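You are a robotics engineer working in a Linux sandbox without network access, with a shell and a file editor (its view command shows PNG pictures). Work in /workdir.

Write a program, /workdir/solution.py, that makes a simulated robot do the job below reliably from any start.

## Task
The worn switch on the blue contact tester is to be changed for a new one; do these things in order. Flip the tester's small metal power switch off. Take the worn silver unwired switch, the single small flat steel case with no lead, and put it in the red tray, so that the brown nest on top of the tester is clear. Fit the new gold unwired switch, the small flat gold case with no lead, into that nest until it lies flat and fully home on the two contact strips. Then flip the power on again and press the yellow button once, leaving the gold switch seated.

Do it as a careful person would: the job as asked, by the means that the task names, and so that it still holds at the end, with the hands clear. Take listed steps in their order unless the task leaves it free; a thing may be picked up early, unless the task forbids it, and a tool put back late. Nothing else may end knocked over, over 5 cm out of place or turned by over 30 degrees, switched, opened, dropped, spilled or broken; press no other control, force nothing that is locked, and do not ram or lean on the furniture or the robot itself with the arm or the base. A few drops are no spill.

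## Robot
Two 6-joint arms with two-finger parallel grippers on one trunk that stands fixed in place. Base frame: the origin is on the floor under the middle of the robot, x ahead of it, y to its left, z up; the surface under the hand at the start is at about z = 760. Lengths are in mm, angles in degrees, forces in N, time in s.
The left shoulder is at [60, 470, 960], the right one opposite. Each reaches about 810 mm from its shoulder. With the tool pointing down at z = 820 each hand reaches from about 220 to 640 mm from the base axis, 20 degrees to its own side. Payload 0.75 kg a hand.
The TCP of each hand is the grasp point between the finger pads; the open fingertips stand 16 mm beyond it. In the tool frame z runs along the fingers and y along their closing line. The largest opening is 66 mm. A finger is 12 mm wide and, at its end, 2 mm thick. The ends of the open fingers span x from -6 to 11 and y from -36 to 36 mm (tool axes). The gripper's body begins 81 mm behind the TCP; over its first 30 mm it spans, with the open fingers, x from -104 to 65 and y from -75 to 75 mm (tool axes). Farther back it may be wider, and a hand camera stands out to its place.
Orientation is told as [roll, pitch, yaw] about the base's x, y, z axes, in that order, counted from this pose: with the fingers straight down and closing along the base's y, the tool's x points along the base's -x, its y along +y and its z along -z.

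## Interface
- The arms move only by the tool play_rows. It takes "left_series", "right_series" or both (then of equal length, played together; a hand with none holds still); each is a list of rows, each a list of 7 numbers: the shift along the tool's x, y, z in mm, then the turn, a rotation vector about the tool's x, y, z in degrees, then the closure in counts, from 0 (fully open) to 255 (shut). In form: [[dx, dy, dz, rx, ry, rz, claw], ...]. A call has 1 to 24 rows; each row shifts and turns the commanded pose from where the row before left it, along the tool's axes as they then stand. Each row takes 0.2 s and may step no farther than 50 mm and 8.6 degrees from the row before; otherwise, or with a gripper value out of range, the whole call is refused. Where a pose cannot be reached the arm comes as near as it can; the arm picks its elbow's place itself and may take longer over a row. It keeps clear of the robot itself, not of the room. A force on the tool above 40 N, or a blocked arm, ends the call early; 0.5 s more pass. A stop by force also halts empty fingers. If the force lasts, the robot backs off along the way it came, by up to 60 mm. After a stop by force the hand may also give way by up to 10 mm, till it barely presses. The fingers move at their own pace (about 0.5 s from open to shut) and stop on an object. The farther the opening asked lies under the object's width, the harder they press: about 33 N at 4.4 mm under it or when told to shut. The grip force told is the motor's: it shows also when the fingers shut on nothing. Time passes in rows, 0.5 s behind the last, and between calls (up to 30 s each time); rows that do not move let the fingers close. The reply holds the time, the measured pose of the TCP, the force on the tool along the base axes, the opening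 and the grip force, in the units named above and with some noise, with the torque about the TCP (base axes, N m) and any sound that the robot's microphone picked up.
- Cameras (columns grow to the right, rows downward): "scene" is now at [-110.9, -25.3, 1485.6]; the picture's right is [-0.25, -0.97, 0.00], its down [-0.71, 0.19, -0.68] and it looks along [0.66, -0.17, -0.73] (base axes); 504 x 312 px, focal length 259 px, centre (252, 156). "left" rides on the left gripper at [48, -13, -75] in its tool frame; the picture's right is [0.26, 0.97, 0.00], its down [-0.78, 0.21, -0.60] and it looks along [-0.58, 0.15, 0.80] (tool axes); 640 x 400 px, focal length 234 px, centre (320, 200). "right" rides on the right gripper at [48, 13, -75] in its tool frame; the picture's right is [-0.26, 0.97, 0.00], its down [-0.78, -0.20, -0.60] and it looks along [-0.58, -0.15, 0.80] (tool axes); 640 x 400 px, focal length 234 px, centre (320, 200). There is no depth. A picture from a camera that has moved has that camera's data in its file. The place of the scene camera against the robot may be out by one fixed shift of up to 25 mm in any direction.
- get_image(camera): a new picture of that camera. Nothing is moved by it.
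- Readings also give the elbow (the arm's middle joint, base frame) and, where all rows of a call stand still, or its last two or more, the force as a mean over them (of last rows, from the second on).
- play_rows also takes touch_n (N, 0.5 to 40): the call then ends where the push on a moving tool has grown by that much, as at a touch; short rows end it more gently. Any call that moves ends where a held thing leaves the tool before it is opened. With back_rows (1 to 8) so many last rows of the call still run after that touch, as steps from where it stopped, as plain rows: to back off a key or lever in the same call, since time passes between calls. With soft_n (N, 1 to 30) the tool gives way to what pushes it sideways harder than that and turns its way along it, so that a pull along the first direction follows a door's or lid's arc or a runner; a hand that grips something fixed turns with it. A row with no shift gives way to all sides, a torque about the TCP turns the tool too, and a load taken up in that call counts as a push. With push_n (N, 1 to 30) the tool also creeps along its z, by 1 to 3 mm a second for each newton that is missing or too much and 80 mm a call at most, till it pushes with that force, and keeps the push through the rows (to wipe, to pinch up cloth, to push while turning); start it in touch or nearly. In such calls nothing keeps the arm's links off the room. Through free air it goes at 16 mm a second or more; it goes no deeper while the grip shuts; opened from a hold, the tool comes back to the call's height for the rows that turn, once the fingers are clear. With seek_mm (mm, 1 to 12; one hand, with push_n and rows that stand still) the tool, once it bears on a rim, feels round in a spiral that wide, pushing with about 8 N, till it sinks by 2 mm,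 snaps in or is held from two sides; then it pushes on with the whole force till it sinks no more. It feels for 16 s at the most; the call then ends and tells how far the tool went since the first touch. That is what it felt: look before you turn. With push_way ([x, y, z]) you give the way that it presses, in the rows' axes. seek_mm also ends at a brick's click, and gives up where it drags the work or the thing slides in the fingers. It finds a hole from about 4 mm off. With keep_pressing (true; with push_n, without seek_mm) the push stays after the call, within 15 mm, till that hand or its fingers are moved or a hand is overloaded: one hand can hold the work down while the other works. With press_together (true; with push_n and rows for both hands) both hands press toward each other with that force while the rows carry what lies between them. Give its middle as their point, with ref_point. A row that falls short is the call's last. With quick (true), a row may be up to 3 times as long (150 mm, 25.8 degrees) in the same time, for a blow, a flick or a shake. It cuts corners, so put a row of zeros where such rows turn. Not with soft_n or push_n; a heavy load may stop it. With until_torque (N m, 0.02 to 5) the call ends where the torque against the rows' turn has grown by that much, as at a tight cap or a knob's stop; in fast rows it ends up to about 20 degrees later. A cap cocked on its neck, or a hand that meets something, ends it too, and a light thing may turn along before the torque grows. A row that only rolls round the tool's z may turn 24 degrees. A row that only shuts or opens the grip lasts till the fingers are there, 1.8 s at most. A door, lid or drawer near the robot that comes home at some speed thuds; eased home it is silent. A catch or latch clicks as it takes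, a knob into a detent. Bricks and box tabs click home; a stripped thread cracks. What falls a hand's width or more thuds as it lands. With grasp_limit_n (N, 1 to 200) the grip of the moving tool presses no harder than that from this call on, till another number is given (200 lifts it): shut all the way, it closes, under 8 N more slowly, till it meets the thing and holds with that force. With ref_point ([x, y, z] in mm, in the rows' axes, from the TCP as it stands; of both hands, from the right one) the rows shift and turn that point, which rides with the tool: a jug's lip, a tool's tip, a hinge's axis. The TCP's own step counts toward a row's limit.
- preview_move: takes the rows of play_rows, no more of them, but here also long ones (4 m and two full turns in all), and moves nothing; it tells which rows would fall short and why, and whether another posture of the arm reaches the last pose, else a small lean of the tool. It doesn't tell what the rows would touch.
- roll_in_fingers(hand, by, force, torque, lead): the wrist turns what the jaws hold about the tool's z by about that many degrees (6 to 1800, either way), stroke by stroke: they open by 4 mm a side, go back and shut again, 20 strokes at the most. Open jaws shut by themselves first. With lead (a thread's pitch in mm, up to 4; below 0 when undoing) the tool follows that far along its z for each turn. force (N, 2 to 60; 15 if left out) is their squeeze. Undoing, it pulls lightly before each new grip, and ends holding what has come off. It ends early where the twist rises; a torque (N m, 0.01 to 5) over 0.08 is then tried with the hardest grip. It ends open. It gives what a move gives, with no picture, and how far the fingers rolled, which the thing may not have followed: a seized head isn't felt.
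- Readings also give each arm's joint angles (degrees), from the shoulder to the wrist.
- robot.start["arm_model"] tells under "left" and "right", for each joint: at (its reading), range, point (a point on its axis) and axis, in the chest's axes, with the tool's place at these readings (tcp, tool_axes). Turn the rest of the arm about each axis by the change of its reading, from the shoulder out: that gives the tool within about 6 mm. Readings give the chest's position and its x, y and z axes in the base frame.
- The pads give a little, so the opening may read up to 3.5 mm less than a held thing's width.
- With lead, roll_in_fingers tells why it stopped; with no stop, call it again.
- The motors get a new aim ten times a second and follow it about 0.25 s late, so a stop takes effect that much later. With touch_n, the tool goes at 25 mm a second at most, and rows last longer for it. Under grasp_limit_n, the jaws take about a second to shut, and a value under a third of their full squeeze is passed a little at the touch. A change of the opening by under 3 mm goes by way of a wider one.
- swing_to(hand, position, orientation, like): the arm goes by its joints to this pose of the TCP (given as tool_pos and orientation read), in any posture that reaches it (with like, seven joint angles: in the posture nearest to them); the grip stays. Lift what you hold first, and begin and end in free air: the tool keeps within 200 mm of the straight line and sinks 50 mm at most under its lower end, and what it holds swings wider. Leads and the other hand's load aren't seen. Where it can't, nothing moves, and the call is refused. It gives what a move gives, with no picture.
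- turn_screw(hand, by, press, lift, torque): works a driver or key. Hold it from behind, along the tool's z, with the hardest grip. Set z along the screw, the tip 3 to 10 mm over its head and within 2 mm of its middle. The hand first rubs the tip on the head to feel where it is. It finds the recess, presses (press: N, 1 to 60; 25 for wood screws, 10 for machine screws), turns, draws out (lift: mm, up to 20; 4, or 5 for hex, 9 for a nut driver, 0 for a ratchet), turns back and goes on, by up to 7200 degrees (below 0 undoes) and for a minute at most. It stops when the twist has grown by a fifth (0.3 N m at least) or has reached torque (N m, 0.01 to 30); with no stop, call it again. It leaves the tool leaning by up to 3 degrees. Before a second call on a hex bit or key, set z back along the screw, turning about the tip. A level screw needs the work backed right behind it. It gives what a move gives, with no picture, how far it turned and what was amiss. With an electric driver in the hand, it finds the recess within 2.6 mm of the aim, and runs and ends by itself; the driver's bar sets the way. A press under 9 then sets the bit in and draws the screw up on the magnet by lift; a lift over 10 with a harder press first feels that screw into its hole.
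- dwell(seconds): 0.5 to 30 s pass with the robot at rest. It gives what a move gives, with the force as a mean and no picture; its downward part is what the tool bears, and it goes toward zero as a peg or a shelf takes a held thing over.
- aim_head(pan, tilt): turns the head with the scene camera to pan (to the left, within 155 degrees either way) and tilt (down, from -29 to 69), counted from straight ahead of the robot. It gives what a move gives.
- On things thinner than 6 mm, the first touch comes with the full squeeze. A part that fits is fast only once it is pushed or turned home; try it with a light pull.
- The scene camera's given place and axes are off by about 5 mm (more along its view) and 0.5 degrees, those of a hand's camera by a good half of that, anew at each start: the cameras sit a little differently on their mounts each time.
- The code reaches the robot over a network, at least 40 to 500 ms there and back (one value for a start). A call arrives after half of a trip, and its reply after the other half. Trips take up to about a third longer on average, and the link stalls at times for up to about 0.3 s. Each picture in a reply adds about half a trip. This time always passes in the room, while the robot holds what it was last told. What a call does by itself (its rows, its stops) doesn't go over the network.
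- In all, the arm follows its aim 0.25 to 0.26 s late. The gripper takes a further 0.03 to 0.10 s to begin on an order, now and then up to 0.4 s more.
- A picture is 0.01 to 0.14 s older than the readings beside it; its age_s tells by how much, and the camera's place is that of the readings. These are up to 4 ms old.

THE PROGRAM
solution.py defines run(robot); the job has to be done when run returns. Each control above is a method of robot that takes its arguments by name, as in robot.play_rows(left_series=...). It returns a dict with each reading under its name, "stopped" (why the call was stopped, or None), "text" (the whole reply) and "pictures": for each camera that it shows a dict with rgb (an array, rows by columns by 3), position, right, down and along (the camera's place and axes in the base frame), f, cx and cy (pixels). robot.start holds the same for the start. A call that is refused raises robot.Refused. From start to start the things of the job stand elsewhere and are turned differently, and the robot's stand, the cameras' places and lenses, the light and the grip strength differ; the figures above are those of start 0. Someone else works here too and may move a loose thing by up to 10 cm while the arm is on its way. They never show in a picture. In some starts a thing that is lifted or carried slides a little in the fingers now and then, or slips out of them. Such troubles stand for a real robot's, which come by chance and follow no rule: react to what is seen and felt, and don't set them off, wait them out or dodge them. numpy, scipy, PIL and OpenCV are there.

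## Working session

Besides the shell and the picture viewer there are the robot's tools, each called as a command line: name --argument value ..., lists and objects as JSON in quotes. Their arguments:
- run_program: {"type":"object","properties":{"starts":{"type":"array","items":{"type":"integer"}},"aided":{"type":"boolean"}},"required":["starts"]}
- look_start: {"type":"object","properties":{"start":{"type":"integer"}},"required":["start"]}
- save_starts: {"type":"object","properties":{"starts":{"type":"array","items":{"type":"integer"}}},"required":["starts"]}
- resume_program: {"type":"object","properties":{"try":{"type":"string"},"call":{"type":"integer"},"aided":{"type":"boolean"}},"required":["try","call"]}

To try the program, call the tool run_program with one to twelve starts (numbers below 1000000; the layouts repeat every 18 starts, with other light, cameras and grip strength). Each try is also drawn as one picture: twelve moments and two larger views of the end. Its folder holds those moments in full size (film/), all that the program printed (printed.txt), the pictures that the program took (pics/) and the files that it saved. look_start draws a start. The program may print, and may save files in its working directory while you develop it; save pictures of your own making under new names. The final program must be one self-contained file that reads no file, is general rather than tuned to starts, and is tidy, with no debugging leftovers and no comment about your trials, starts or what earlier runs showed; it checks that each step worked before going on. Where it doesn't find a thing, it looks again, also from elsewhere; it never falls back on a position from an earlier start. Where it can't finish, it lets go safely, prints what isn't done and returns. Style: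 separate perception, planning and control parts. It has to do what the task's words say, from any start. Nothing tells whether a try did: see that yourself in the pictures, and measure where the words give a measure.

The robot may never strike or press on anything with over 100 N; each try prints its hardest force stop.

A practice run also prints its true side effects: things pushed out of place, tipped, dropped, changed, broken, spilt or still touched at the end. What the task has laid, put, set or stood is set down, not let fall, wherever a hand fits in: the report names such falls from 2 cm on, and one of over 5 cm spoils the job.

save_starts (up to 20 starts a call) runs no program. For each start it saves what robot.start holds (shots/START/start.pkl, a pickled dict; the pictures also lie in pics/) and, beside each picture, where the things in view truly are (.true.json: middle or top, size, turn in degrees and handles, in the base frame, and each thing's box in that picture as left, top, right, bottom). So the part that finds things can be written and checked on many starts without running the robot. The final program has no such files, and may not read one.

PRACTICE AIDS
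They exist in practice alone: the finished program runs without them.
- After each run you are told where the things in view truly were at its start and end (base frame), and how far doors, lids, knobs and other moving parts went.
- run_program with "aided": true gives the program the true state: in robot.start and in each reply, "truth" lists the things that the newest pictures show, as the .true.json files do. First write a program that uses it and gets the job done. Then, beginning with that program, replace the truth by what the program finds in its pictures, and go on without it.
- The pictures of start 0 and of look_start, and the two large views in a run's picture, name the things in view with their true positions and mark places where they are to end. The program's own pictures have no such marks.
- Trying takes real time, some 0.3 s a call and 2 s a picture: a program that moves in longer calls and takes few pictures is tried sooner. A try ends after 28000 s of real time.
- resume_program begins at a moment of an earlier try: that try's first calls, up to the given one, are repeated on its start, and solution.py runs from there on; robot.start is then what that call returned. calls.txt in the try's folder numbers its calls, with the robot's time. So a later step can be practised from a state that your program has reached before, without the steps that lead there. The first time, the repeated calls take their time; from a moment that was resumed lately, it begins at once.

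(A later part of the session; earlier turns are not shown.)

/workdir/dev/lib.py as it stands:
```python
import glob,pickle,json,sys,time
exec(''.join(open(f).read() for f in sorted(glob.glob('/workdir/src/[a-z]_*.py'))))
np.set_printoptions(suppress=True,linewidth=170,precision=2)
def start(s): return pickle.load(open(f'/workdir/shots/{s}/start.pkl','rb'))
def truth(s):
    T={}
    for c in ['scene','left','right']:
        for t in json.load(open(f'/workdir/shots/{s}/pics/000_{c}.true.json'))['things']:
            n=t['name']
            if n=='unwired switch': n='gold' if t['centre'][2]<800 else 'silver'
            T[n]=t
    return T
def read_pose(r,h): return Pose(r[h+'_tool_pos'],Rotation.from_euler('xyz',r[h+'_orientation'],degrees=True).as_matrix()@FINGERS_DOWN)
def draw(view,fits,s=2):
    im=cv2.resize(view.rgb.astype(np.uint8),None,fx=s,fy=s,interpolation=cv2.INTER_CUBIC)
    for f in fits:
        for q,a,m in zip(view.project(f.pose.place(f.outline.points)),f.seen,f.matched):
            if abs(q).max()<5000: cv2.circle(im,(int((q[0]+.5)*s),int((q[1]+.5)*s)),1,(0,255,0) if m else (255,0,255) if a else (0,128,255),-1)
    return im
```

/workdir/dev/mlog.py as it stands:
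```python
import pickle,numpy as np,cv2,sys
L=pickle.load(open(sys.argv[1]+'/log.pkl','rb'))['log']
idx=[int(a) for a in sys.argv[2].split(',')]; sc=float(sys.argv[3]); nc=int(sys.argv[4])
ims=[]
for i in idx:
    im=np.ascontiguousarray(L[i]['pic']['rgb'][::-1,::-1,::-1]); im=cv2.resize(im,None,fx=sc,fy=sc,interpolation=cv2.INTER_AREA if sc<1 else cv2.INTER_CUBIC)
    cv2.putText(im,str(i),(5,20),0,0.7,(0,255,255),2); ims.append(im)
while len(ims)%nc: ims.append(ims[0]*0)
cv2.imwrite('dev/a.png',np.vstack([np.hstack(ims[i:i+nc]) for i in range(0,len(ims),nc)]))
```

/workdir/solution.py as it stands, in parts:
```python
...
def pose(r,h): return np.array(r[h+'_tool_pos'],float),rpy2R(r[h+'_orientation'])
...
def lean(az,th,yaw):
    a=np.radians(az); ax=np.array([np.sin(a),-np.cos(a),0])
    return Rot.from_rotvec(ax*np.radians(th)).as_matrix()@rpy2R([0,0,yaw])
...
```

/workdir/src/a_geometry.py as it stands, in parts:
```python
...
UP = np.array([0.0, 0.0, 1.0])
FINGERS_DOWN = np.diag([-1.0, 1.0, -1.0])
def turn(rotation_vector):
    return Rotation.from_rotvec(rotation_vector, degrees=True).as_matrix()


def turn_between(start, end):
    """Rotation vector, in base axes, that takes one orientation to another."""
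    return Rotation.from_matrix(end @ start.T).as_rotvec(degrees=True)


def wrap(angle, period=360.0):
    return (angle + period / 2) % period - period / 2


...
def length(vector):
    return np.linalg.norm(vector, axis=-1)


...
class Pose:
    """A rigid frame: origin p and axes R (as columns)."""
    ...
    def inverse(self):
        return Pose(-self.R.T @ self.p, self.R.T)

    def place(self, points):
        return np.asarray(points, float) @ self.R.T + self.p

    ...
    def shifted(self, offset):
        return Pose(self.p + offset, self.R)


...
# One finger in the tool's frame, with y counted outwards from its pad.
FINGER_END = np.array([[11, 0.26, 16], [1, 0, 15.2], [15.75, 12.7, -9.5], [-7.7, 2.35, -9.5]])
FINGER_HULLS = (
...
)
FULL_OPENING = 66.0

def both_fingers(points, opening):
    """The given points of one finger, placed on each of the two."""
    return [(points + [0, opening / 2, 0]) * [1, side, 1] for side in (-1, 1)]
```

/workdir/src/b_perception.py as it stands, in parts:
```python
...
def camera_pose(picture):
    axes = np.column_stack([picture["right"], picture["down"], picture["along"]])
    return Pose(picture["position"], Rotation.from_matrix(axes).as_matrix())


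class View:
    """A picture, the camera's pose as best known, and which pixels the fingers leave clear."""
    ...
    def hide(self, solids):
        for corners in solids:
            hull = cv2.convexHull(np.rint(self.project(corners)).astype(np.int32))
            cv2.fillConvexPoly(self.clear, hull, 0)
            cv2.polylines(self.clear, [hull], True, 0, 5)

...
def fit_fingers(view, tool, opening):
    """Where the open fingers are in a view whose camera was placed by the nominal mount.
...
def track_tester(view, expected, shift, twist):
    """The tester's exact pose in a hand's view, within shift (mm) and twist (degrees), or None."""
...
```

```bash
cd /workdir && python3 dev/mlog.py runs/005_start0 0,3,6,9,12,15 0.8 3 && cat runs/005_start0/printed.txt | head -60 && cat shots/0/pics/000_scene.true.json | head -c 3000
```

```text
{"time_s": 0.0, "things": [{"name": "tester power switch", "centre": [501.0, -43.0, 839.0], "handles": [[503.0, -43.0, 845.0]], "moves": "turns", "axis": [0.0, 1.0, 0.0], "pivot": [497.0, -43.0, 826.0], "now": 18.0, "shut_open": [-18.0, 18.0]}, {"name": "unwired switch", "centre": [500.0, 65.0, 836.0], "size": [24.0, 19.0, 8.0], "yaw": -90.0, "tilt": 0, "foot_top_z": [832.0, 840.0], "box": [174, 161, 182, 167]}, {"name": "red parts tray", "top": [320.0, -170.0, 763.0], "size": [136.0, 106.0], "yaw": -90.0}, {"name": "unwired switch", "centre": [340.0, 50.0, 764.0], "size": [24.0, 19.0, 8.0], "yaw": -90.0, "tilt": 0, "foot_top_z": [760.0, 768.0], "box": [187, 212, 195, 220]}, {"name": "tester nest", "top": [500.0, 82.0, 830.0], "size": [30.0, 25.0], "yaw": -90.0}, {"name": "test button", "centre": [497.0, 10.0, 827.0], "moves": "slides", "axis": [0.0, 0.0, -1.0], "now": -0.0, "shut_open": [0.0, 4.0], "box": [191, 160, 199, 167]}, {"name":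 "parts tray", "centre": [320.0, -170.0, 780.0], "size": [150.0, 120.0, 40.0], "yaw": -90.0, "tilt": 0, "foot_top_z": [760.0, 800.0], "box": [234, 180, 291, 227]}, {"name": "wired switch", "centre": [314.0, 399.0, 843.0], "size": [24.0, 19.0, 8.0], "yaw": -47.0, "tilt": 47, "foot_top_z": [830.0, 855.0], "box": [41, 237, 56, 244]}, {"name": "heat dial", "centre": [514.0, -281.0, 845.0], "handles": [[514.0, -281.0, 850.0]], "moves": "turns", "axis": [0.0, 0.0, -1.0], "pivot": [514.0, -281.0, 835.0], "now": 0.0, "shut_open": [0.0, 180.0], "box": [275, 139, 282, 146]}, {"name": "switch bunch", "centre": [473.0, 380.0, 789.0], "size": [142.0, 464.0, 58.0], "yaw": -90.0, "tilt": 0, "foot_top_z": [759.0, 818.0], "box": [55, 157, 98, 278]}, {"name": "switch bunch", "centre": [536.0, 332.0, 805.0], "size": [283.0, 448.0, 92.0], "yaw": -90.0, "tilt": 2, "foot_top_z": [751.0, 860.0], "box": [58, 138, 143, 240]}, {"name": "white sleeve bunch", "centre": [475.0, 408.0, 822.0], "size": [249.0, 170.0, 58.0], "yaw": -87.0, "tilt": 2, "foot_top_z": [790.0, 854.0], "box": [13, 175, 109, 214]}, {"name": "wired switch", "centre": [327.0, 450.0, 805.0], "size": [24.0, 19.0, 8.0], "yaw": -159.0, "tilt": 91, "foot_top_z": [790.0, 821.0], "box": [31, 243, 40, 251]}, {"name": "steel case", "centre": [267.0, 431.0, 764.0], "size": [24.0, 19.0, 8.0], "yaw": -110.0, "tilt": 0, "foot_top_z": [760.0, 768.0], "box": [40, 271, 54, 278]}, {"name": "wired switch", "centre": [346.0, 494.0, 858.0], "size": [24.0, 19.0, 8.0], "yaw": -72.0, "tilt": 6, "foot_top_z": [853.0, 864.0], "box": [0, 230, 13, 241]}, {"name": "switch bunch", "centre": [463.0, 459.0, 821.0], "size": [245.0, 458.0, 62.0], "yaw": -90.0, "tilt": 4, "foot_top_z": [773.0, 869.0], "box": [18, 150, 80, 274]}]}
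```

View /workdir/dev/a.png

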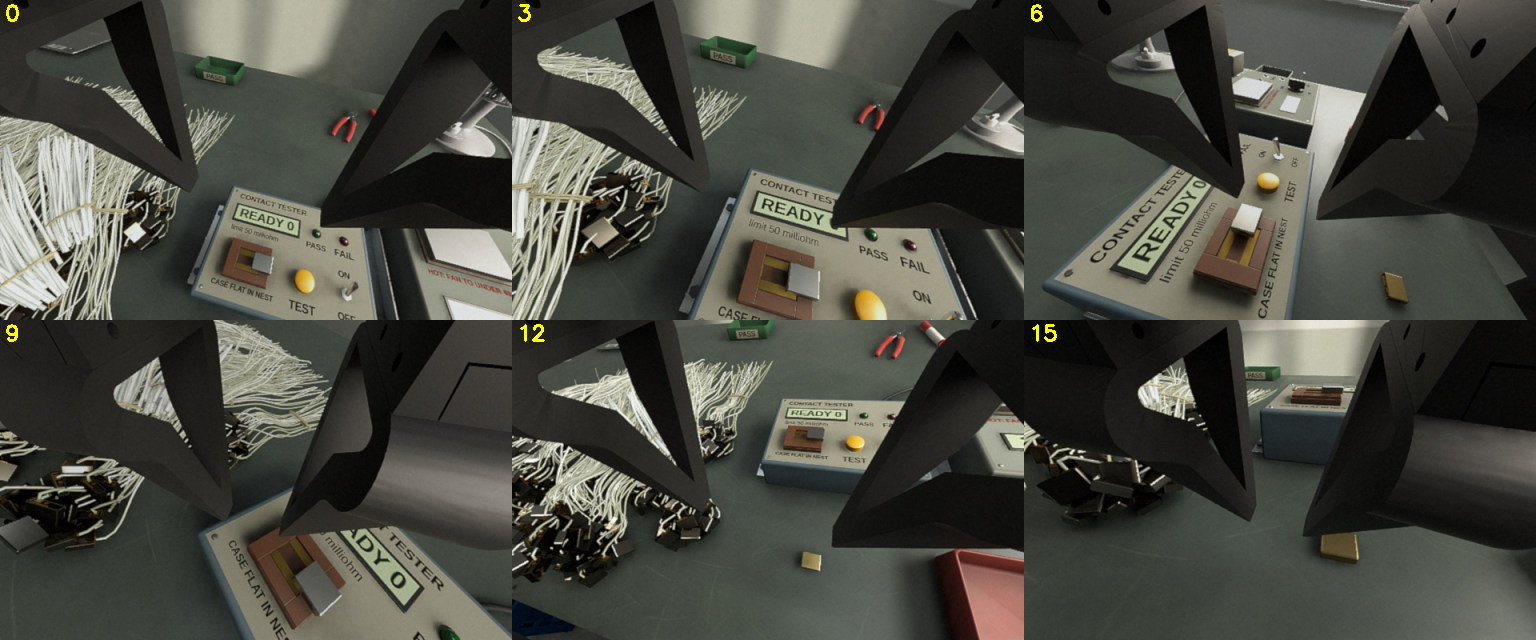

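View /workdir/start0/pics/000_scene.png

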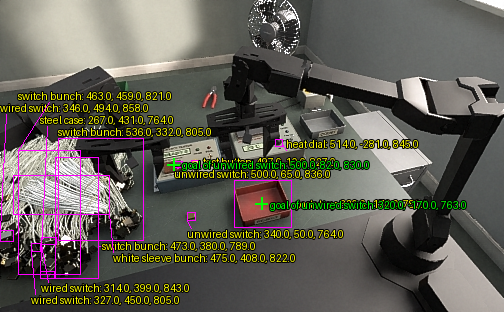

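```bash
cd /workdir && cat > dev/t7.py <<'EOF'
exec(open('dev/lib.py').read())
mount=pickle.load(open('dev/mount.pkl','rb'))
print(mount)
W=Pose([500,82,832])
ims=[]
for run in ['005','006']:
    L=pickle.load(open(f'runs/{run}_start0/log.pkl','rb'))['log']
    for i,e in enumerate(L):
        h=e['h']; cp=camera_pose(e['pic']); v=View(e['pic'],cp); tool=read_pose(e['r'],h)
        off={'left':(-3.35,1.88,0.6),'right':(4.08,.28,1.94)}[h]
        ft=tool.shifted(-tool.R@off)
        v.hide([ft.place(c) for hull in FINGER_HULLS for c in both_fingers(hull,e['r'][h+'_width'])])
        t0=time.time(); f=track_tester(v,W,25,7); dt=time.time()-t0
        if f is None: print(run,i,h,tool.p,'None',dt); continue
        true_tool=W@f.pose.inverse()@ft
        print(run,i,h,tool.p,true_tool.p-ft.p,turn_between(ft.R,true_tool.R),f.matched.sum(),f.seen.sum(),round(dt,2))
EOF
python3 dev/t7.py; cat solution.py | head -50
```

```text
{'left': (array([ 48.15, -12.77, -73.77]), array([[ 0.26, -0.78, -0.58],
       [ 0.97,  0.21,  0.15],
       [ 0.  , -0.6 ,  0.8 ]])), 'right': (array([ 48.43,  12.94, -75.3 ]), array([[-0.26, -0.78, -0.58],
       [ 0.97, -0.21, -0.15],
       [-0.  , -0.6 ,  0.8 ]]))}
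005 0 left [ 487.8   82.3 1030.1] [ 5.71  9.61 -8.3 ] [ 1.79  1.12 -0.9 ] 238 244 0.3
005 1 left [ 502.5   65.5 1019.1] [ 6.08  9.37 -6.41] [ 1.69  0.82 -1.  ] 242 249 0.26
005 2 left [452.   66.4 943.6] [17.05 -0.78 15.36] [-0.49 -1.53 -1.21] 267 274 0.27
005 3 left [509.  106.6 933.7] [ 9.    5.17 -3.65] [ 1.77  0.7  -1.55] 255 271 0.35
005 4 left [478.4  49.3 924.5] [ 9.16 -0.11 -2.39] [ 2.41  0.95 -1.47] 311 329 0.34
005 5 left [477.4  39.3 940.9] [ 5.73 -4.44 -2.29] [ 3.01  1.07 -1.3 ] 241 257 0.36
005 6 left [477.6  86.  918.7] [ 3.35 -3.58 -1.65] [ 1.88  1.19 -2.02] 298 325 0.31
005 7 left [472.7 108.6 882.1] [ 2.91 -3.2  -1.81] [ 1.64  1.17 -2.19] 245 271 0.34
005 8 left [474.1 110.9 900.4] [10.86  5.47  0.03] [ 2.19  0.77 -1.15] 181 191 0.37
005 9 left [474.5 108.8 893.6] [ 6.3   9.12 -3.16] [ 1.93  0.57 -1.55] 190 204 0.44
005 10 left [475.1 -12.9 898.4] [ 9.11  0.53 -1.28] [ 2.29  0.52 -1.44] 266 280 0.54
005 11 left [473.5  37.8 871.7] [ 9.25  5.05 -3.1 ] [ 1.93  0.37 -1.67] 152 150 0.35
005 12 left [323.2  72.4 959.5] [12.45  7.24 -3.88] [ 1.77  0.21 -1.51] 186 190 0.19
005 13 left [315.3  76.8 893.5] [11.84  7.16 -2.05] [ 1.8   0.3  -1.76] 198 219 0.22
005 14 left [309.4  82.4 827.9] None 0.2081761360168457
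005 15 left [310.3  80.9 822.1] [9.65 9.33 0.34] [ 1.01 -1.12 -2.63] 81 124 0.21
005 16 left [308.2  83.5 834.4] None 0.46671199798583984
005 17 left [308.9  81.9 838.9] None 0.4231574535369873
005 18 right [ 456.8  -43.3 1014.5] [ 0.16 -6.42 -2.09] [0.72 3.78 1.69] 224 223 0.24
005 19 right [482.4 -41.8 913.5] [ 2.2  -7.22 -3.62] [ 1.15  3.63 -0.49] 237 239 0.28
005 20 right [483.2 -65.7 887.6] None 0.24028921127319336
005 21 right [482.6 -66.7 886.5] [ 0.97 -5.2  -1.97] [ 1.17  3.33 -0.65] 266 277 0.34
005 22 right [ 307.4 -191.5  948.9] None 0.2342081069946289
005 23 right [ 306.1 -192.9  862.7] None 0.29172492027282715
006 0 left [ 486.    84.5 1001.4] [10.31  5.09 -3.24] [ 1.97  0.71 -1.41] 247 254 0.26
006 1 left [ 487.1   83.7 1001.8] [10.5   5.34 -3.44] [ 1.91  0.77 -1.43] 249 258 0.2
006 2 left [ 487.7   83.2 1002.3] [10.47  5.3  -3.26] [ 1.93  0.73 -1.39] 249 258 0.25
006 3 left [463.5  60.7 935.9] [10.31  5.58 -2.73] [ 1.98  0.61 -1.48] 281 289 0.25
006 4 left [462.8  60.9 932.6] [10.36  5.6  -2.66] [ 1.96  0.6  -1.45] 279 290 0.23
006 5 left [462.8  61.4 931.6] [10.24  5.35 -2.83] [ 2.01  0.63 -1.47] 278 290 0.21
006 6 left [498.3  62.7 966.9] [10.12  4.94 -3.4 ] [ 2.03  0.6  -1.46] 258 271 0.22
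006 7 left [499.4  62.2 968.9] [10.    4.98 -3.39] [ 2.05  0.61 -1.48] 262 275 0.23
006 8 left [500.   62.  971.1] [ 9.9   4.93 -3.65] [ 2.05  0.61 -1.49] 261 274 0.27
006 9 left [504.5  78.6 912. ] [10.63  5.83 -0.74] [ 2.12  0.56 -1.13] 256 274 0.39
006 10 left [504.5  79.4 910.6] [10.64  5.93 -0.66] [ 2.1   0.59 -1.15] 256 275 0.4
006 11 left [504.2  79.6 909.7] [10.86  5.79 -0.48] [ 2.1   0.6  -1.16] 259 278 0.31
006 12 left [499.1  84.2 920.5] [10.93  6.05 -0.6 ] [ 2.05  0.66 -1.13] 244 265 0.32
006 13 left [498.8  84.5 921.2] [10.96  6.13 -0.66] [ 2.02  0.64 -1.08] 241 265 0.34
006 14 left [498.9  83.4 922.2] [10.49  5.88 -0.56] [ 2.06  0.62 -1.07] 241 265 0.33
006 15 left [497.9  80.8 904.4] [ 3.1  -4.24 -2.19] [ 2.13  1.09 -2.02] 311 340 0.32
006 16 left [498.1  80.7 904.6] [ 3.17 -4.28 -2.16] [ 2.1   1.09 -2.01] 310 341 0.32
006 17 left [498.5  80.8 904.9] [ 2.98 -4.2  -2.24] [ 2.08  1.08 -2.04] 311 338 0.31
006 18 left [500.   83.2 889.5] [10.42  6.   -0.5 ] [ 2.13  0.63 -1.15] 276 304 0.37
006 19 left [500.6  82.3 890. ] [10.38  5.86 -0.22] [ 2.13  0.64 -1.12] 275 298 0.35
006 20 left [501.4  80.4 889.9] [10.48  5.96 -0.24] [ 2.14  0.62 -1.15] 278 301 0.35
006 21 left [499.5  81.7 885.1] [10.54  5.87 -0.37] [ 2.12  0.65 -1.12] 284 310 0.36
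006 22 left [498.6  81.1 884. ] [10.59  5.63 -0.54] [ 2.16  0.65 -1.13] 293 318 0.36
006 23 left [499.9  82.5 882.8] [10.5   5.79 -0.24] [ 2.15  0.65 -1.13] 289 310 0.37
006 24 left [500.1  82.2 880.8] [10.57  5.41 -0.18] [ 2.26  0.76 -1.07] 292 314 0.37
006 25 left [500.1  82.4 880.6] [10.56  5.85 -0.39] [ 2.17  0.65 -1.13] 288 310 0.37
006 26 left [499.   83.9 881.1] [10.42  5.74 -0.23] [ 2.14  0.66 -1.13] 285 308 0.35
006 27 left [500.3  82.5 883.4] [10.5   5.69 -0.18] [ 2.17  0.65 -1.12] 279 304 0.28
006 28 left [500.7  81.5 885.2] [10.64  5.74 -0.44] [ 2.17  0.64 -1.14] 285 305 0.36
006 29 left [500.9  81.2 885.6] [10.59  5.68 -0.4 ] [ 2.18  0.65 -1.13] 283 305 0.33
006 30 left [503.3  81.2 887.1] [8.66 5.63 0.78] [ 1.88  0.54 -1.18] 224 299 0.32
006 31 left [503.5  81.  883.1] [10.68  5.65 -0.17] [ 2.13  0.63 -1.16] 267 297 0.35
006 32 left [504.2  84.1 878.8] [10.58  5.71 -0.23] [ 2.19  0.67 -1.16] 273 301 0.38
006 33 left [503.8  85.4 878.1] [10.54  4.99 -0.22] [ 2.51  0.77 -1.02] 270 301 0.37
006 34 left [502.6  87.1 876.5] [8.21 6.06 0.65] [ 1.45  0.55 -1.2 ] 216 306 0.37
006 35 left [499.1  83.2 877.1] [10.28  5.79 -0.39] [ 2.15  0.68 -1.1 ] 288 315 0.36
006 36 left [500.2  82.  883.7] [10.61  5.28  0.  ] [ 2.34  0.81 -1.03] 286 308 0.32
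006 37 left [500.1  82.  884.1] [10.67  5.77 -0.43] [ 2.14  0.63 -1.14] 280 309 0.28
006 38 left [ 397.8  201.7 1106.8] None 0.5158083438873291
006 39 left [ 397.6  201.9 1106.7] None 0.49111080169677734
006 40 left [ 397.4  202.2 1106.8] None 0.5402123928070068
006 41 left [ 396.9  201.9 1107. ] None 0.5156452655792236
006 42 left [ 396.8  202.1 1107.1] None 0.4930882453918457
006 43 right [ 399.5 -201.2 1104.7] None 0.5708966255187988
006 44 right [ 399.2 -201.  1103.7] None 0.5231516361236572
006 45 right [ 399.2 -200.9 1103.6] None 0.5576207637786865
006 46 right [ 399.1 -200.9 1103.4] None 0.5449213981628418
006 47 right [ 399.1 -199.7 1103.5] None 0.5239601135253906
import numpy as np, pickle, time, json
from scipy.spatial.transform import Rotation as Rot
R0=np.diag([-1.,1.,-1.])
def rpy2R(o): return Rot.from_euler('xyz',o,degrees=True).as_matrix()@R0
def R2rpy(R): return Rot.from_matrix(R@R0.T).as_euler('xyz',degrees=True)
def pose(r,h): return np.array(r[h+'_tool_pos'],float),rpy2R(r[h+'_orientation'])
def rows_between(p0,Ra,p1,Rb,claw,step=40,turn=7):
    rv=Rot.from_matrix(Ra.T@Rb).as_rotvec()
    n=max(1,int(np.ceil(max(np.linalg.norm(p1-p0)/step,np.degrees(np.linalg.norm(rv))/turn))))
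    rows=[];R=Ra
    for i in range(n):
        rows.append([*(R.T@(p1-p0)/n),*np.degrees(rv/n),claw]); R=R@Rot.from_rotvec(rv/n).as_matrix()
    return [[float(v) for v in r] for r in rows]
def show(r,h,tag=''):
    print(tag,'t',r['clock'],r[h+'_tool_pos'],r[h+'_orientation'],'F',r[h+'_force'],'w',r[h+'_width'],r[h+'_grip_force'],'q',r[h+'_joint angles'],'stop',r['stopped'],list(r.get('pictures',{}).keys()))
class Kin:
    def __init__(s,start,h):
        m=start['arm_model'][h]; k=[0,1,3,4,5,6]
        C=np.array(start['chest axes'],float).T; o=np.array(start['chest position'],float)
        s.at=np.array(m['at'])[k]; s.pt=np.array(m['point'])[k]@C.T+o; ax=np.array(m['axis'])[k]@C.T; s.ax=ax/np.linalg.norm(ax,axis=1)[:,None]
        s.tcp=C@m['tcp']+o; s.R=Rot.from_matrix(C@np.array(m['tool_axes']).T).as_matrix()
    def fk(s,q):
        R=np.eye(3);t=np.zeros(3);A=[];P=[]
        for a,p,Q in zip(s.ax,s.pt,Rot.from_rotvec(s.ax*np.radians(q-s.at)[:,None]).as_matrix()):
            A.append(R@a);P.append(R@p+t); t=R@(p-Q@p)+t; R=R@Q
        tcp=R@s.tcp+t; A=np.array(A)
        return tcp,R@s.R,np.vstack([np.cross(A,tcp-np.array(P)).T,A.T])
    def ik(s,p,R,q):
        q=np.array(q,float)
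        for _ in range(20):
            p0,R_,J=s.fk(q); e=np.r_[p-p0,Rot.from_matrix(R@R_.T).as_rotvec()]
            d=np.degrees(np.linalg.solve(J,e)); q+=d/max(1,abs(d).max()/15)
            if abs(d).max()<1e-4: break
        return q
def lean(az,th,yaw):
    a=np.radians(az); ax=np.array([np.sin(a),-np.cos(a),0])
    return Rot.from_rotvec(ax*np.radians(th)).as_matrix()@rpy2R([0,0,yaw])
def run(robot):
    S={'r':robot.start}; log=[]; rng=np.random.default_rng(0)
    cmd={h:pose(robot.start,h) for h in('left','right')}
    K={h:Kin(robot.start,h) for h in cmd}
    def go(h,p,R,tag,hold=0):
        rows=rows_between(*cmd[h],np.array(p,float),R,0)+[[0,0,0,0,0,0,0]]*hold
        for i in range(0,len(rows),24): S['r']=robot.play_rows(**{h+'_series':rows[i:i+24]})
        cmd[h]=(np.array(p,float),R); log.append(dict(h=h,r=S['r'],cmd=cmd[h],tag=tag))
    go('right',[270,-350,1060],rpy2R([0,0,0]),'m')
    for h,p,R in [('left',[490,82,930],lean(0,20,0)),('left',[300,130,870],lean(0,0,0)),('right',[330,-170,900],lean(0,10,0))]:
        if h=='right': go('left',[270,350,1060],rpy2R([0,0,0]),'m')
        go(h,p,R,'m'); q0=K[h].ik(*cmd[h],np.array(S['r'][h+'_joint angles'])[[0,1,3,4,5,6]])
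        amp=np.array([1.2,1.2,3,2,2,2])
```

```bash
cd /workdir && cat > dev/t8.py <<'EOF'
exec(open('dev/lib.py').read())
for s in range(18):
    st=start(s);T=truth(s)
    sh={h:np.array(st['arm_model'][h]['point'][1])+st['chest position'] for h in('left','right')}
    def d(p): return '%3d/%3d'%tuple(length((np.array(p)-sh[h])[:2]) for h in sh)
    n=np.array(T['tester nest']['top']);g=T.get('gold');si=T['silver'];tr=T['red parts tray']
    print(s,'nest',n[:2],d(n),'lever',d(n+[0,-125,0]),'silv',np.array(si['centre'])-n,si['yaw'],si['tilt'],'gold',g['centre'][:2],g['yaw'],d(g['centre']),'tray',tr['top'][:2],tr['yaw'],d(tr['top']))
print(sh, st['arm_model']['left']['range'], st['arm_model']['left']['at'])
print({k:v for k,v in st.items() if k not in('pictures','arm_model','text')}.keys())
EOF
python3 dev/t8.py
```

```text
0 nest [500.  82.] 586/705 lever 675/613 silv [  0. -17.   6.] -90.0 0 gold [340.0, 50.0] -90.0 504/590 tray [320.0, -170.0] -90.0 690/396
1 nest [500.  32.] 620/667 lever 714/579 silv [  0. -17.   6.] -90.0 0 gold [340.0, 0.0] -90.0 547/546 tray [320.0, -220.0] -90.0 737/360
2 nest [500. 132.] 554/745 lever 638/648 silv [  0. -17.   6.] -90.0 0 gold [340.0, 100.0] -90.0 464/635 tray [320.0, -120.0] -90.0 644/436Traceback (most recent call last):
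  File "/workdir/dev/t8.py", line 6, in <module>
    n=np.array(T['tester nest']['top']);g=T.get('gold');si=T['silver'];tr=T['red parts tray']
                                                           ~^^^^^^^^^^
KeyError: 'silver'
```

```bash
cd /workdir && cat > dev/t8.py <<'EOF'
exec(open('dev/lib.py').read())
for s in range(18):
    st=start(s);T=truth(s)
    sh={h:np.array(st['arm_model'][h]['point'][1])+st['chest position'] for h in('left','right')}
    def d(p): return '%3d/%3d'%tuple(length((np.array(p)-sh[h])[:2]) for h in sh)
    n=np.array(T['tester nest']['top']);g=T.get('gold');si=T.get('silver');tr=T.get('red parts tray')
    print(s,'nest',n[:2],d(n),'lever',d(n+[0,-125,0]),'silv',si and (list(np.array(si['centre'])-n)[:2],si['yaw'],si['tilt']),'gold',g and (g['centre'][:2],g['yaw'],d(g['centre'])),'tray',tr and (tr['top'][:2],tr['yaw'],d(tr['top'])))
print(sh, st['arm_model']['left']['range'], st['arm_model']['left']['at'])
print({k:v for k,v in st.items() if k not in('pictures','arm_model','text')}.keys())
EOF
python3 dev/t8.py | sed 's/np.float64//g; s/\.0//g'
```

```text
0 nest [500.  82.] 586/705 lever 675/613 silv ([(0), (-17)], -90, 0) gold ([340, 50], -90, '504/590') tray ([320, -170], -90, '690/396')
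1 nest [500.  32.] 620/667 lever 714/579 silv ([(0), (-17)], -90, 0) gold ([340, 0], -90, '547/546') tray ([320, -220], -90, '737/360')
2 nest [500. 132.] 554/745 lever 638/648 silv ([(0), (-17)], -90, 0) gold ([340, 100], -90, '464/635') tray ([320, -120], -90, '644/436')
3 nest [500. 232.] 500/828 lever 570/725 silv None gold ([340, 200], -90, '388/726') tray ([320, -20], -90, '554/519')
4 nest [550. 232.] 544/856 lever 609/756 silv ([(12), (7)], -125, 0) gold ([322, 285], 101, '320/799') tray ([418, 73], 126, '534/650')
5 nest [500. 182.] 525/786 lever 603/686 silv ([(0), (-17)], -90, 0) gold ([340, 150], -90, '425/680') tray ([320, -70], -90, '599/476')
6 nest [500.  32.] 621/667 lever 714/579 silv ([(11), (5)], -70, 0) gold ([263, -16], 167, '527/497') tray ([361, -174], -114, '711/422')
7 nest [500. 132.] 554/745 lever 638/648 silv ([(0), (-17)], -90, 0) gold ([340, 100], -90, '464/635') tray ([320, -120], -90, '644/436')
8 nest [550.  82.] 625/738 lever 709/650 silv ([(4), (-12)], -45, 0) gold ([369, -80], 137, '630/497') tray ([418, -228], 160, '784/432')
9 nest [500. 132.] 555/745 lever 639/648 silv ([(-7), (12)], -168, 0) gold ([350, 210], -74, '389/739') tray ([314, -175], 17, '693/389')
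10 nest [500. 132.] 554/745 lever 638/648 silv ([(0), (-17)], -90, 0) gold ([340, 100], -90, '464/635') tray ([320, -120], -90, '644/436')
11 nest [550. 132.] 595/776 lever 674/683 silv ([(0), (-17)], -90, 0) gold ([390, 100], -90, '495/658') tray ([370, -120], -90, '666/467')
12 nest [500. 132.] 554/745 lever 638/649 silv ([(0), (-17)], -90, 0) gold ([340, 100], -90, '464/635') tray ([320, -120], -90, '644/436')
13 nest [500. 232.] 500/828 lever 570/725 silv ([(0), (-17)], -90, 0) gold ([376, 145], 113, '453/691') tray ([359, -132], -82, '672/451')
14 nest [500. 132.] 554/745 lever 638/648 silv ([(0), (-17)], -90, 0) gold ([340, 100], -90, '463/635') tray ([320, -120], -90, '644/435')
15 nest [550.  82.] 625/738 lever 709/650 silv ([(0), (-17)], -90, 0) gold ([390, 50], -90, '534/615') tray ([370, -170], -90, '711/431')
16 nest [500.  82.] 586/705 lever 675/613 silv ([(5), (15)], 62, 0) gold ([280, 42], -171, '481/557') tray ([356, -97], 64, '639/476')
17 nest [500.  32.] 620/667 lever 714/579 silv ([(-5), (1)], 8, 6) gold ([354, 53], -107, '510/599') tray ([353, -190], 159, '722/405')
{'left': array([ 59.9, 470.1, 960.1]), 'right': array([  59.9, -469.9,  960.1])} [[-175, 175], [-104, 70], [0, 0], [2, 178], [-175, 175], [-105, 126], [-175, 175]] [51.18, 13.24, 0, 71.89, 02, 95.62, 518]
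dict_keys(['stopped', 'clock', 'left_tool_pos', 'left_orientation', 'left_force', 'left_torque', 'left_width', 'left_grip_force', 'left_joint angles', 'left_elbow', 'right_tool_pos', 'right_orientation', 'right_force', 'right_torque', 'right_width', 'right_grip_force', 'right_joint angles', 'right_elbow', 'chest position', 'chest axes', 'head pan, tilt'])
```

```bash
cd /workdir && cat > dev/t9.py <<'EOF'
exec(open('dev/lib.py').read())
mount=pickle.load(open('dev/mount.pkl','rb'))
for s in range(18):
    st=start(s); out=f'{s:2d}'
    for h in('left','right'):
        g=read_pose(st,h).inverse()@camera_pose(st['pictures'][h])
        v=View(st['pictures'][h],Pose(*mount[h])); f,q=fit_fingers(v,Pose([0,0,0]),st[h+'_width'])
        out+=f" | given {g.p-mount[h][0]} rot {turn_between(mount[h][1],g.R)} f {v.focal:.0f} fit {-f.p} {q:.2f}"
    print(out)
EOF
python3 dev/t9.py
```

```text
 0 | given [ 0.31 -0.12 -0.24] rot [-0.01  0.01 -0.02] f 234 fit [-1.51  2.74 -4.78] 0.70 | given [-1.39 -0.91  0.05] rot [ 0.   -0.01 -0.05] f 234 fit [ 3.3  -0.65  3.69] 0.69
 1 | given [-0.06 -0.05 -0.03] rot [-0.   -0.11 -0.02] f 234 fit [ 4.97 -1.89 -4.65] 0.83 | given [-1.49  0.52 -0.09] rot [-0.02 -0.1   0.05] f 234 fit [ 5.49  3.71 -4.25] 0.95
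 2 | given [0.01 0.25 0.09] rot [-0.08 -0.03  0.02] f 234 fit [ 5.58 -0.04 -6.89] 0.91 | given [ 1.67 -0.37 -0.22] rot [-0.12 -0.03  0.02] f 234 fit [3.07 1.4  0.3 ] 0.91
 3 | given [-0.23  0.19 -0.01] rot [-0.03  0.04  0.04] f 234 fit [ 7.21 -1.32 -9.64] 0.68 | given [ 1.14 -0.17 -0.01] rot [0.03 0.07 0.04] f 234 fit [ 0.86 -1.84  3.81] 0.70
 4 | given [-0.03 -0.02 -0.08] rot [-0.01 -0.1  -0.  ] f 234 fit [-1.71  0.3   2.68] 0.92 | given [-0.64  1.04 -0.03] rot [-0.01 -0.11 -0.02] f 234 fit [ 0.12 -3.33 -0.31] 0.99
 5 | given [-0.2  -0.02 -0.3 ] rot [ 0.04 -0.04  0.01] f 234 fit [ 3.36  3.29 -0.6 ] 0.90 | given [-0.21  1.09 -0.1 ] rot [ 0.09 -0.01 -0.07] f 234 fit [ 4.89 -0.43  2.81] 0.80
 6 | given [0.01 0.25 0.19] rot [ 0.06  0.14 -0.03] f 234 fit [ 2.99  0.73 -3.52] 0.91 | given [ 1.3  -1.22  0.11] rot [ 0.08  0.08 -0.06] f 234 fit [ 3.75 -2.13  1.6 ] 0.66
 7 | given [0.09 0.08 0.1 ] rot [0.07 0.   0.08] f 234 fit [ 2.34 -0.73 -1.21] 0.70 | given [-1.14 -1.53  0.02] rot [ 0.07  0.04 -0.  ] f 234 fit [1.06 2.75 0.41] 0.97
 8 | given [ 0.46 -0.04  0.35] rot [ 0.13 -0.08  0.03] f 234 fit [ 2.12 -2.06  0.34] 0.86 | given [-1.89  0.19  0.04] rot [ 0.09 -0.07  0.  ] f 234 fit [ 3.72 -1.56  0.13] 0.85
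 9 | given [ 0.07 -0.09 -0.01] rot [ 0.07 -0.02  0.02] f 234 fit [ 3.26  1.36 -4.24] 0.96 | given [-1.34  0.56 -0.08] rot [ 0.09 -0.04  0.  ] f 234 fit [ 2.45 -1.72  1.39] 0.77
10 | given [ 0.04  0.15 -0.13] rot [ 0.04 -0.05 -0.05] f 234 fit [ 2.22  1.36 -2.76] 0.77 | given [0.73 0.27 0.02] rot [-0.02 -0.01 -0.09] f 234 fit [2.17 1.87 0.06] 0.86
11 | given [ 0.06 -0.09  0.09] rot [0.07 0.07 0.03] f 234 fit [ 6.39 -0.34 -3.31] 0.79 | given [ 1.16 -1.52  0.13] rot [0.12 0.03 0.04] f 234 fit [5.96 0.65 4.28] 0.94
12 | given [-0.23 -0.08  0.18] rot [-0.04  0.05 -0.02] f 234 fit [ 2.48 -0.86 -2.49] 0.88 | given [-0.13  0.87 -0.1 ] rot [-0.09  0.04  0.08] f 234 fit [ 4.02 -2.72 -1.09] 0.96
13 | given [ 0.23  0.05 -0.39] rot [-0.09  0.   -0.01] f 234 fit [2.17 3.24 1.56] 0.85 | given [ 0.24 -1.17  0.3 ] rot [-0.12  0.03 -0.02] f 234 fit [ 4.05 -2.19 -0.38] 0.92
14 | given [ 0.27 -0.07 -0.12] rot [-0.26 -0.03 -0.02] f 234 fit [ 3.3   2.03 -5.66] 0.77 | given [ 1.07 -0.34  0.1 ] rot [-0.23 -0.05  0.04] f 234 fit [4.1  1.08 0.74] 0.91
15 | given [-0.26 -0.22  0.34] rot [ 0.03  0.05 -0.07] f 234 fit [4.29 2.   1.59] 0.85 | given [1.42 0.72 0.17] rot [ 0.06  0.05 -0.02] f 234 fit [ 0.85 -1.16 -1.75] 0.96
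16 | given [-0.29 -0.04 -0.11] rot [-0.01  0.03  0.06] f 234 fit [ 2.82 -1.75 -2.71] 0.78 | given [-1.4   0.77  0.07] rot [-0.04  0.04  0.06] f 234 fit [ 4.23  0.72 -0.89] 0.78
17 | given [-0.26 -0.15  0.07] rot [ 0.02  0.06 -0.04] f 234 fit [ 1.84 -2.43 -6.5 ] 0.99 | given [ 0.9   1.2  -0.39] rot [ 0.02  0.04 -0.  ] f 234 fit [-0.99  3.58  2.58] 0.94
```

```bash
cd /workdir && python3 - <<'EOF'
import re
s=open('src/a_geometry.py').read()
old=s[s.index("FINGER_END ="):s.index("FULL_OPENING")]
new='''FINGER_END = np.array([[8, 0.26, 16], [-2, 0, 15.2], [12.75, 12.7, -9.5], [-10.7, 2.35, -9.5]])
FINGER_HULLS = (
    np.array([[8, 0, 16], [-2, 0, 15.2], [14, 16, -16], [-27, 7, -58], [21, 0, -58],
              [21, 30, -58], [-27, 30, -40]], float),
    np.array([[13, 10, -22], [16, 22, -27], [24, 30, -38], [27, 30, -50], [24, 31, -60],
              [11, 38, -66], [-27, 30, -58], [25, 0, -50]], float),
)
'''
open('src/a_geometry.py','w').write(s.replace(old,new))
EOF
cat > src/c_planning.py <<'EOF'


# ======================================================================================
# Planning
# ======================================================================================

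class Chain:
    """The kinematics of one arm, in the frame of its motors' readings."""

    USED = [0, 1, 3, 4, 5, 6]
    LEAST_ELBOW = 36.0

    def __init__(self, start, side):
        model = start["arm_model"][side]
        chest = Pose(start["chest position"], np.array(start["chest axes"], float).T)
        axes = np.array(model["axis"], float)[self.USED] @ chest.R.T
        self.axes = axes / length(axes)[:, None]
        self.points = chest.place(model["point"])[self.USED]
        self.home = np.array(model["at"], float)[self.USED]
        self.limits = np.array(model["range"], float)[self.USED] + [6, -6]
        self.limits[2, 0] = self.LEAST_ELBOW
        tool_axes = Rotation.from_matrix(np.array(model["tool_axes"], float).T).as_matrix()
        self.tool = chest @ Pose(model["tcp"], tool_axes)
        self.shoulder = self.points[1]

    def forward(self, joints):
        """The tool's pose and its Jacobian (mm and degrees per degree)."""
        carried, axes, points = Pose([0, 0, 0]), [], []
        for axis, point, R in zip(self.axes, self.points,
                                  turn(self.axes * (joints - self.home)[:, None])):
            axes.append(carried.R @ axis)
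            points.append(carried.place(point))
            carried = carried @ Pose(point - R @ point, R)
        tool = carried @ self.tool
        return tool, np.hstack([np.radians(np.cross(axes, tool.p - points)), axes]).T

    def inverse(self, pose, guess):
        """The joints nearest to guess that give this pose, or None if there are none."""
        joints = np.array(guess, float)
        for _ in range(30):
            tool, jacobian = self.forward(joints)
            error = np.r_[pose.p - tool.p, turn_between(tool.R, pose.R)]
            if abs(error).max() < 0.02:
                return joints
            step = np.linalg.solve(jacobian.T @ jacobian + 1e-4 * np.eye(6), jacobian.T @ error)
            joints += step / max(1.0, abs(step[:5]).max() / 25)
            if joints[2] < 14:
                break
        return None

    def posture(self, pose):
        """The elbow-up joints for a pose, or None if they lie outside the working range."""
        joints = self.inverse(pose, self.home)
        if joints is None:
            return None
        joints = wrap(joints)
        inside = (joints > self.limits[:, 0]) & (joints < self.limits[:, 1])
        return joints if inside.all() else None


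def grip_axes(heading, lean):
    """Tool axes with the camera behind the fingers as seen along heading, the closing line level
    and across it, and the fingertips leaning ahead by lean."""
    return turn(UP * heading) @ turn([0, -lean, 0]) @ FINGERS_DOWN
EOF
cat > src/d_control.py <<'EOF'


# ======================================================================================
# Control
# ======================================================================================

class Trouble(Exception):
    """A step did not work out."""


class Arm:
    """One arm: its true pose as far as the pictures have told it, and moves in that frame."""

    # Friction holds each joint this many degrees behind its command, whichever way it last went.
    BACKLASH = np.array([0.10, 0.85, 0.33, 0.13, 0.16, 0.13])
    TAKE_UP = 12.0

    def __init__(self, robot, side):
        self.robot, self.side = robot, side
        self.chain = Chain(robot.start, side)
        self.shift, self.twist = np.zeros(3), np.eye(3)
        self.fingertips = np.zeros(3)
        self.mount = None
        self.closure = 0
        self.slack = np.zeros(6)
        self.take_in(robot.start)
        self.aim = self.joints

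    # ---- what is known of the arm ----

    def take_in(self, reply):
        angles = Rotation.from_euler("xyz", reply[f"{self.side}_orientation"], degrees=True)
        self.reading = Pose(reply[f"{self.side}_tool_pos"], angles.as_matrix() @ FINGERS_DOWN)
        told = np.array(reply[f"{self.side}_joint angles"], float)[Chain.USED]
        joints = self.chain.inverse(self.reading, told)
        self.joints = told if joints is None else joints
        self.opening = reply[f"{self.side}_width"]
        self.reply = reply

    @property
    def pose(self):
        return (Pose(self.reading.p + self.shift, self.twist @ self.reading.R)
                @ Pose(self.fingertips))

    def as_reading(self, pose):
        hand = pose @ Pose(-self.fingertips)
        return Pose(hand.p - self.shift, self.twist.T @ hand.R)

    # ---- moves ----

    def play(self, rows):
        """Play rows; False if they were cut short."""
        for first in range(0, len(rows), 24):
            series = [[*map(float, row), self.closure] for row in rows[first:first + 24]]
            reply = self.robot.play_rows(**{f"{self.side}_series": series})
            self.take_in(reply)
            if reply["stopped"] or any("out of reach" in key for key in reply):
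                self.aim, self.slack = self.joints, np.zeros(6)
                return False
        return True

    def trace(self, goals, stride):
        """Joint postures along straight lines through the goals, slowing into the last one."""
        path, here, joints = [], self.reading, self.joints
        for goal in goals:
            end = self.chain.posture(goal)
            if end is None:
                raise Trouble(f"the {self.side} hand cannot reach {goal.p.round()}")
            count = max(length(goal.p - here.p) / stride, abs(end - joints).max() / 6.0)
            shares = np.linspace(0, 1, int(count) + 2)[1:]
            if goal is goals[-1] and count > 0.5:
                shares = np.r_[shares[:-1], 1 - np.array([0.4, 0.1, 0]) / len(shares)]
            for share in shares:
                guess = joints + share * (end - joints)
                pose = Pose(here.p + share * (goal.p - here.p), self.chain.forward(guess)[0].R)
                solved = self.chain.inverse(pose, guess)
                path.append(guess if solved is None else solved)
            here, joints = goal, end
        return path

    def move(self, *goals, stride=30.0):
        """Go through the goals in one sweep, with the joints' backlash taken up on the way."""
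        joints, slack = self.joints, np.clip(self.aim - self.joints, -self.BACKLASH, self.BACKLASH)
        commanded, rows = self.chain.forward(self.aim)[0], []
        for posture in self.trace([self.as_reading(goal) for goal in goals], stride):
            slack = np.clip(slack + self.TAKE_UP * (posture - joints), -self.BACKLASH, self.BACKLASH)
            joints, self.aim = posture, posture + slack
            following = self.chain.forward(self.aim)[0]
            rows += rows_between(commanded, following)
            commanded = following
        return self.play(rows)


def rows_between(start, end):
    """The fewest rows (without closure) that take a command from one pose to another."""
    twist = Rotation.from_matrix(start.R.T @ end.R).as_rotvec(degrees=True)
    count = 1 + int(max(length(end.p - start.p) / 49, length(twist) / 8.5))
    return [np.r_[(end.p - start.p) @ start.R @ turn(twist * step / count), twist] / count
            for step in range(count)]
EOF
cat > dev/build.sh <<'EOF'
#!/bin/bash
# usage: build.sh [experiment file]
cd /workdir
if [ -n "$1" ]; then cat src/[a-d]*.py "$1" > solution.py; else cat src/[a-z]*.py > solution.py; fi
python3 -m py_compile solution.py && wc -l solution.py
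EOF
chmod +x dev/build.sh
```

```text
(no output)
```

```bash
cd /workdir && python3 - <<'EOF'
s=open('src/d_control.py').read()
s=s.replace("[0.10, 0.85, 0.33, 0.13, 0.16, 0.13]","[0.11, 0.95, 0.37, 0.15, 0.17, 0.15]")
s=s.replace("        self.slack = np.zeros(6)\n","").replace("self.aim, self.slack = self.joints, np.zeros(6)","self.aim = self.joints")
s=s.replace('''    def move(self, *goals, stride=30.0):
        """Go through the goals in one sweep, with the joints' backlash taken up on the way."""
        joints, slack = self.joints, np.clip(self.aim - self.joints, -self.BACKLASH, self.BACKLASH)
''','''    def within_backlash(self, slack):
        return np.clip(slack, -self.BACKLASH, self.BACKLASH)

    def move(self, *goals, stride=30.0, pressing=False):
        """Go through the goals in one sweep, with the joints' backlash taken up on the way.

        What the arm falls short by is put down to sag, unless it is pressing on something.
        """
        joints, slack = self.joints, self.within_backlash(self.aim - self.joints)
''')
s=s.replace("np.clip(slack + self.TAKE_UP * (posture - joints), -self.BACKLASH, self.BACKLASH)","self.within_backlash(slack + self.TAKE_UP * (posture - joints))")
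s=s.replace('''        return self.play(rows)

''','''        whole = self.play(rows)
        if not pressing:
            self.aim = self.joints + self.within_backlash(self.aim - self.joints)
        return whole

''')
open('src/d_control.py','w').write(s)
EOF
cat > dev/expA.py <<'EOF'

def run(robot):
    np.set_printoptions(suppress=True,linewidth=170,precision=1)
    rng=np.random.default_rng(1)
    L,R=Arm(robot,'left'),Arm(robot,'right')
    R.move(Pose([270,-350,1060],grip_axes(0,0)))
    import pickle; log=[]
    for c,hd,ln in [([500,82,930],0,15),([330,100,900],40,0),([480,200,930],-50,5),([330,-60,900],-60,15),([540,82,930],0,18)]:
        for k in range(4):
            g=Pose(np.array(c)+rng.uniform(-1,1,3)*[12,12,20],grip_axes(hd+rng.uniform(-5,5),ln))
            out=''
            for it in range(4):
                a0=L.aim.copy();q0=L.joints.copy()
                ok=L.move(g); e=L.pose.p-g.p
                out+=f' {e} {length(turn_between(g.R,L.pose.R)):.1f}'+('' if ok else ' STOP')
                log.append((k,it,g.p,q0,a0,L.joints,L.aim,e))
            print(k,out,L.reply['clock'])
    pickle.dump(log,open('log.pkl','wb'))
EOF
dev/build.sh dev/expA.py
```

```text
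591 solution.py
```

run_program --starts '[0]' --aided true

```text
start 0: the program crashed; ended at 85 s after 65 calls; force stops 0; side effects: none; picture: runs/008_start0/film.png
truly, at the start (base frame, mm): tester power switch middle [501.0, -43.0, 839.0], turned to 18.0 degrees (shut -18.0, open 18.0); unwired switch middle [500.0, 65.0, 836.0], turned -90.0 degrees; red parts tray top [320.0, -170.0, 763.0], turned -90.0 degrees; unwired switch middle [340.0, 50.0, 764.0], turned -90.0 degrees; tester nest top [500.0, 82.0, 830.0], turned -90.0 degrees; test button middle [497.0, 10.0, 827.0], slid to -0.0 (shut 0.0, open 4.0); parts tray middle [320.0, -170.0, 780.0], turned -90.0 degrees; wired switch middle [314.0, 399.0, 843.0], turned -47.0 degrees; heat dial middle [514.0, -281.0, 845.0], turned to 0.0 degrees (shut 0.0, open 180.0); switch bunch middle [473.0, 380.0, 789.0], turned -90.0 degrees; switch bunch middle [536.0, 332.0, 805.0], turned -90.0 degrees; white sleeve bunch middle [475.0, 408.0, 822.0], turned -87.0 degrees; wired switch middle [327.0, 450.0, 805.0], turned -159.0 degrees; steel case middle [267.0, 431.0, 764.0], turned -110.0 degrees; wired switch middle [346.0, 494.0, 858.0], turned -72.0 degrees; switch bunch middle [463.0, 459.0, 821.0], turned -90.0 degrees
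truly, at the end (base frame, mm): unwired switch middle [500.0, 65.0, 836.0], turned -90.0 degrees; red parts tray top [320.0, -170.0, 763.0], turned -90.0 degrees; unwired switch middle [340.0, 50.0, 764.0], turned -90.0 degrees; tester nest top [500.0, 82.0, 830.0], turned -90.0 degrees; test button middle [497.0, 10.0, 827.0], slid to -0.0 (shut 0.0, open 4.0); parts tray middle [320.0, -170.0, 780.0], turned -90.0 degrees; heat dial middle [514.0, -281.0, 845.0], turned to 0.0 degrees (shut 0.0, open 180.0); cooling fan switch middle [510.0, -336.0, 852.0], turned to -18.0 degrees (shut -18.0, open 18.0); switch bunch middle [536.0, 332.0, 805.0], turned -90.0 degrees
truly, parts that move: tester power switch turns from -18 (shut) to 18 (open) degrees: 18 at the start, 18 to 18 on the way, 18 at the end; test button slides from 0 (shut) to 4 (open) mm: -0 at the start, -0 to -0 on the way, -0 at the end; heat dial turns from 0 (shut) to 180 (open) degrees: 0 at the start, 0 to 0 on the way, 0 at the end; cooling fan switch turns from -18 (shut) to 18 (open) degrees: -18 at the start, -18 to -18 on the way, -18 at the end
0  [-0.4 -0.1 -5. ] 0.9 [ 2.1 -0.3 -4.7] 0.4 [ 0.5 -0.1 -4.6] 0.3 [-0.7  0.9  0. ] 0.1 9.2
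1  [-1.   1.2 -0.2] 0.3 [-0.2 -0.6  4.7] 0.5 [-0.4 -1.   0.8] 0.4 [-1.1 -0.9 -2.3] 0.3 14.2
2  [ 0.4  0.7 -0.8] 0.2 [-0.5  0.3 -0.2] 0.5 [ 0.4 -1.6  0.6] 0.2 [ 0.6 -0.6 -6.5] 0.4 18.9
3  [ 0.8 -1.2  1.1] 0.4 [0.6 0.1 0.7] 0.2 [-1.2  1.8 -3.2] 0.4 [-1.   1.1  1.1] 0.4 23.7
0  [1.  0.1 2.6] 0.8 [-0.5 -0.6  2.3] 0.4 [-0.3 -0.4  2.3] 0.4 [-0.4  0.5 -0.6] 0.4 29.5
1  [ 0.1  1.2 -1.2] 0.5 [ 0.1  0.2 -1.3] 0.2 [-0.   0.1 -1. ] 0.2 [-0.   0.2  1. ] 0.3 34.2
2  [-1.1 -0.4  0.9] 0.5 [-0.2  0.6  0.8] 0.3 [0.2 0.4 1. ] 0.4 [0.3 0.2 0.9] 0.3 38.8
3  [ 0.2  0.2 -0.7] 0.4 [-0.2 -0.2 -0.3] 0.4 [-0.1  0.1  0.8] 0.4 [ 0.2 -0.1  1.1] 0.3 43.2
0  [-1.1 -1.  -1. ] 0.7 [0.3 0.3 0.1] 0.2 [ 0.2 -0.2  0.4] 0.2 [ 0.7 -0.1 -0.7] 0.1 51.4
1  [-0.2  0.3 -2.5] 0.5 [-0.4  0.2 -0.6] 0.4 [-0.2  0.  -0.1] 0.3 [ 0.7 -0.6  1.2] 0.3 55.9
2  [-1.6 -0.9  2.3] 0.5 [-0.3 -1.1 -0.4] 0.4 [ 0.8  0.2 -0.3] 0.2 [ 0.7  0.2 -0.2] 0.2 60.3
3  [ 0.4  2.  -1.1] 0.6 [ 0.6 -0.4 -0.7] 0.3 [-0.2 -0.2 -2.5] 0.2 [ 0.  -0.4 -0.2] 0.5 64.8
0  [ 0.9  1.2 -1.1] 1.1 [-1.5 -1.3 -3.5] 0.2 [-0.6 -0.7 -1.4] 0.2 [ 0.5 -0.3 -1. ] 0.1 71.2
1  [ 1.2 -0.6  5.8] 0.9 [-0.1 -0.4  0.3] 0.4 [-0.1 -0.1 -0.9] 0.4 [ 0.3  0.2 -0.7] 0.4 75.9
2  [-0.1 -0.1 -1. ] 0.5 [ 0.8 -1.  -3.1] 0.2 [ 0.9 -0.1 -1.2] 0.2 [-0.6  0.5 -0.9] 0.2 80.7
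3  [0.5 0.3 4.6] 0.6 [ 0.4  0.1 -0. ] 0.3 [ 0.3 -0.6 -0.3] 0.2 [-0.4  0.  -1.1] 0.3 85.1
Traceback (most recent call last):
  File "solution.py", line 587, in run
    ok=L.move(g); e=L.pose.p-g.p
  File "solution.py", line 556, in move
    for posture in self.trace([self.as_reading(goal) for goal in goals], stride):
                   ~~~~~~~~~~^^^^^^^^^^^^^^^^^^^^^^^^^^^^^^^^^^^^^^^^^^^^^^^^^^^
  File "solution.py", line 533, in trace
    raise Trouble(f"the {self.side} hand cannot reach {goal.p.round()}")
<run_path>.Trouble: the left hand cannot reach [548.  77. 919.]
```

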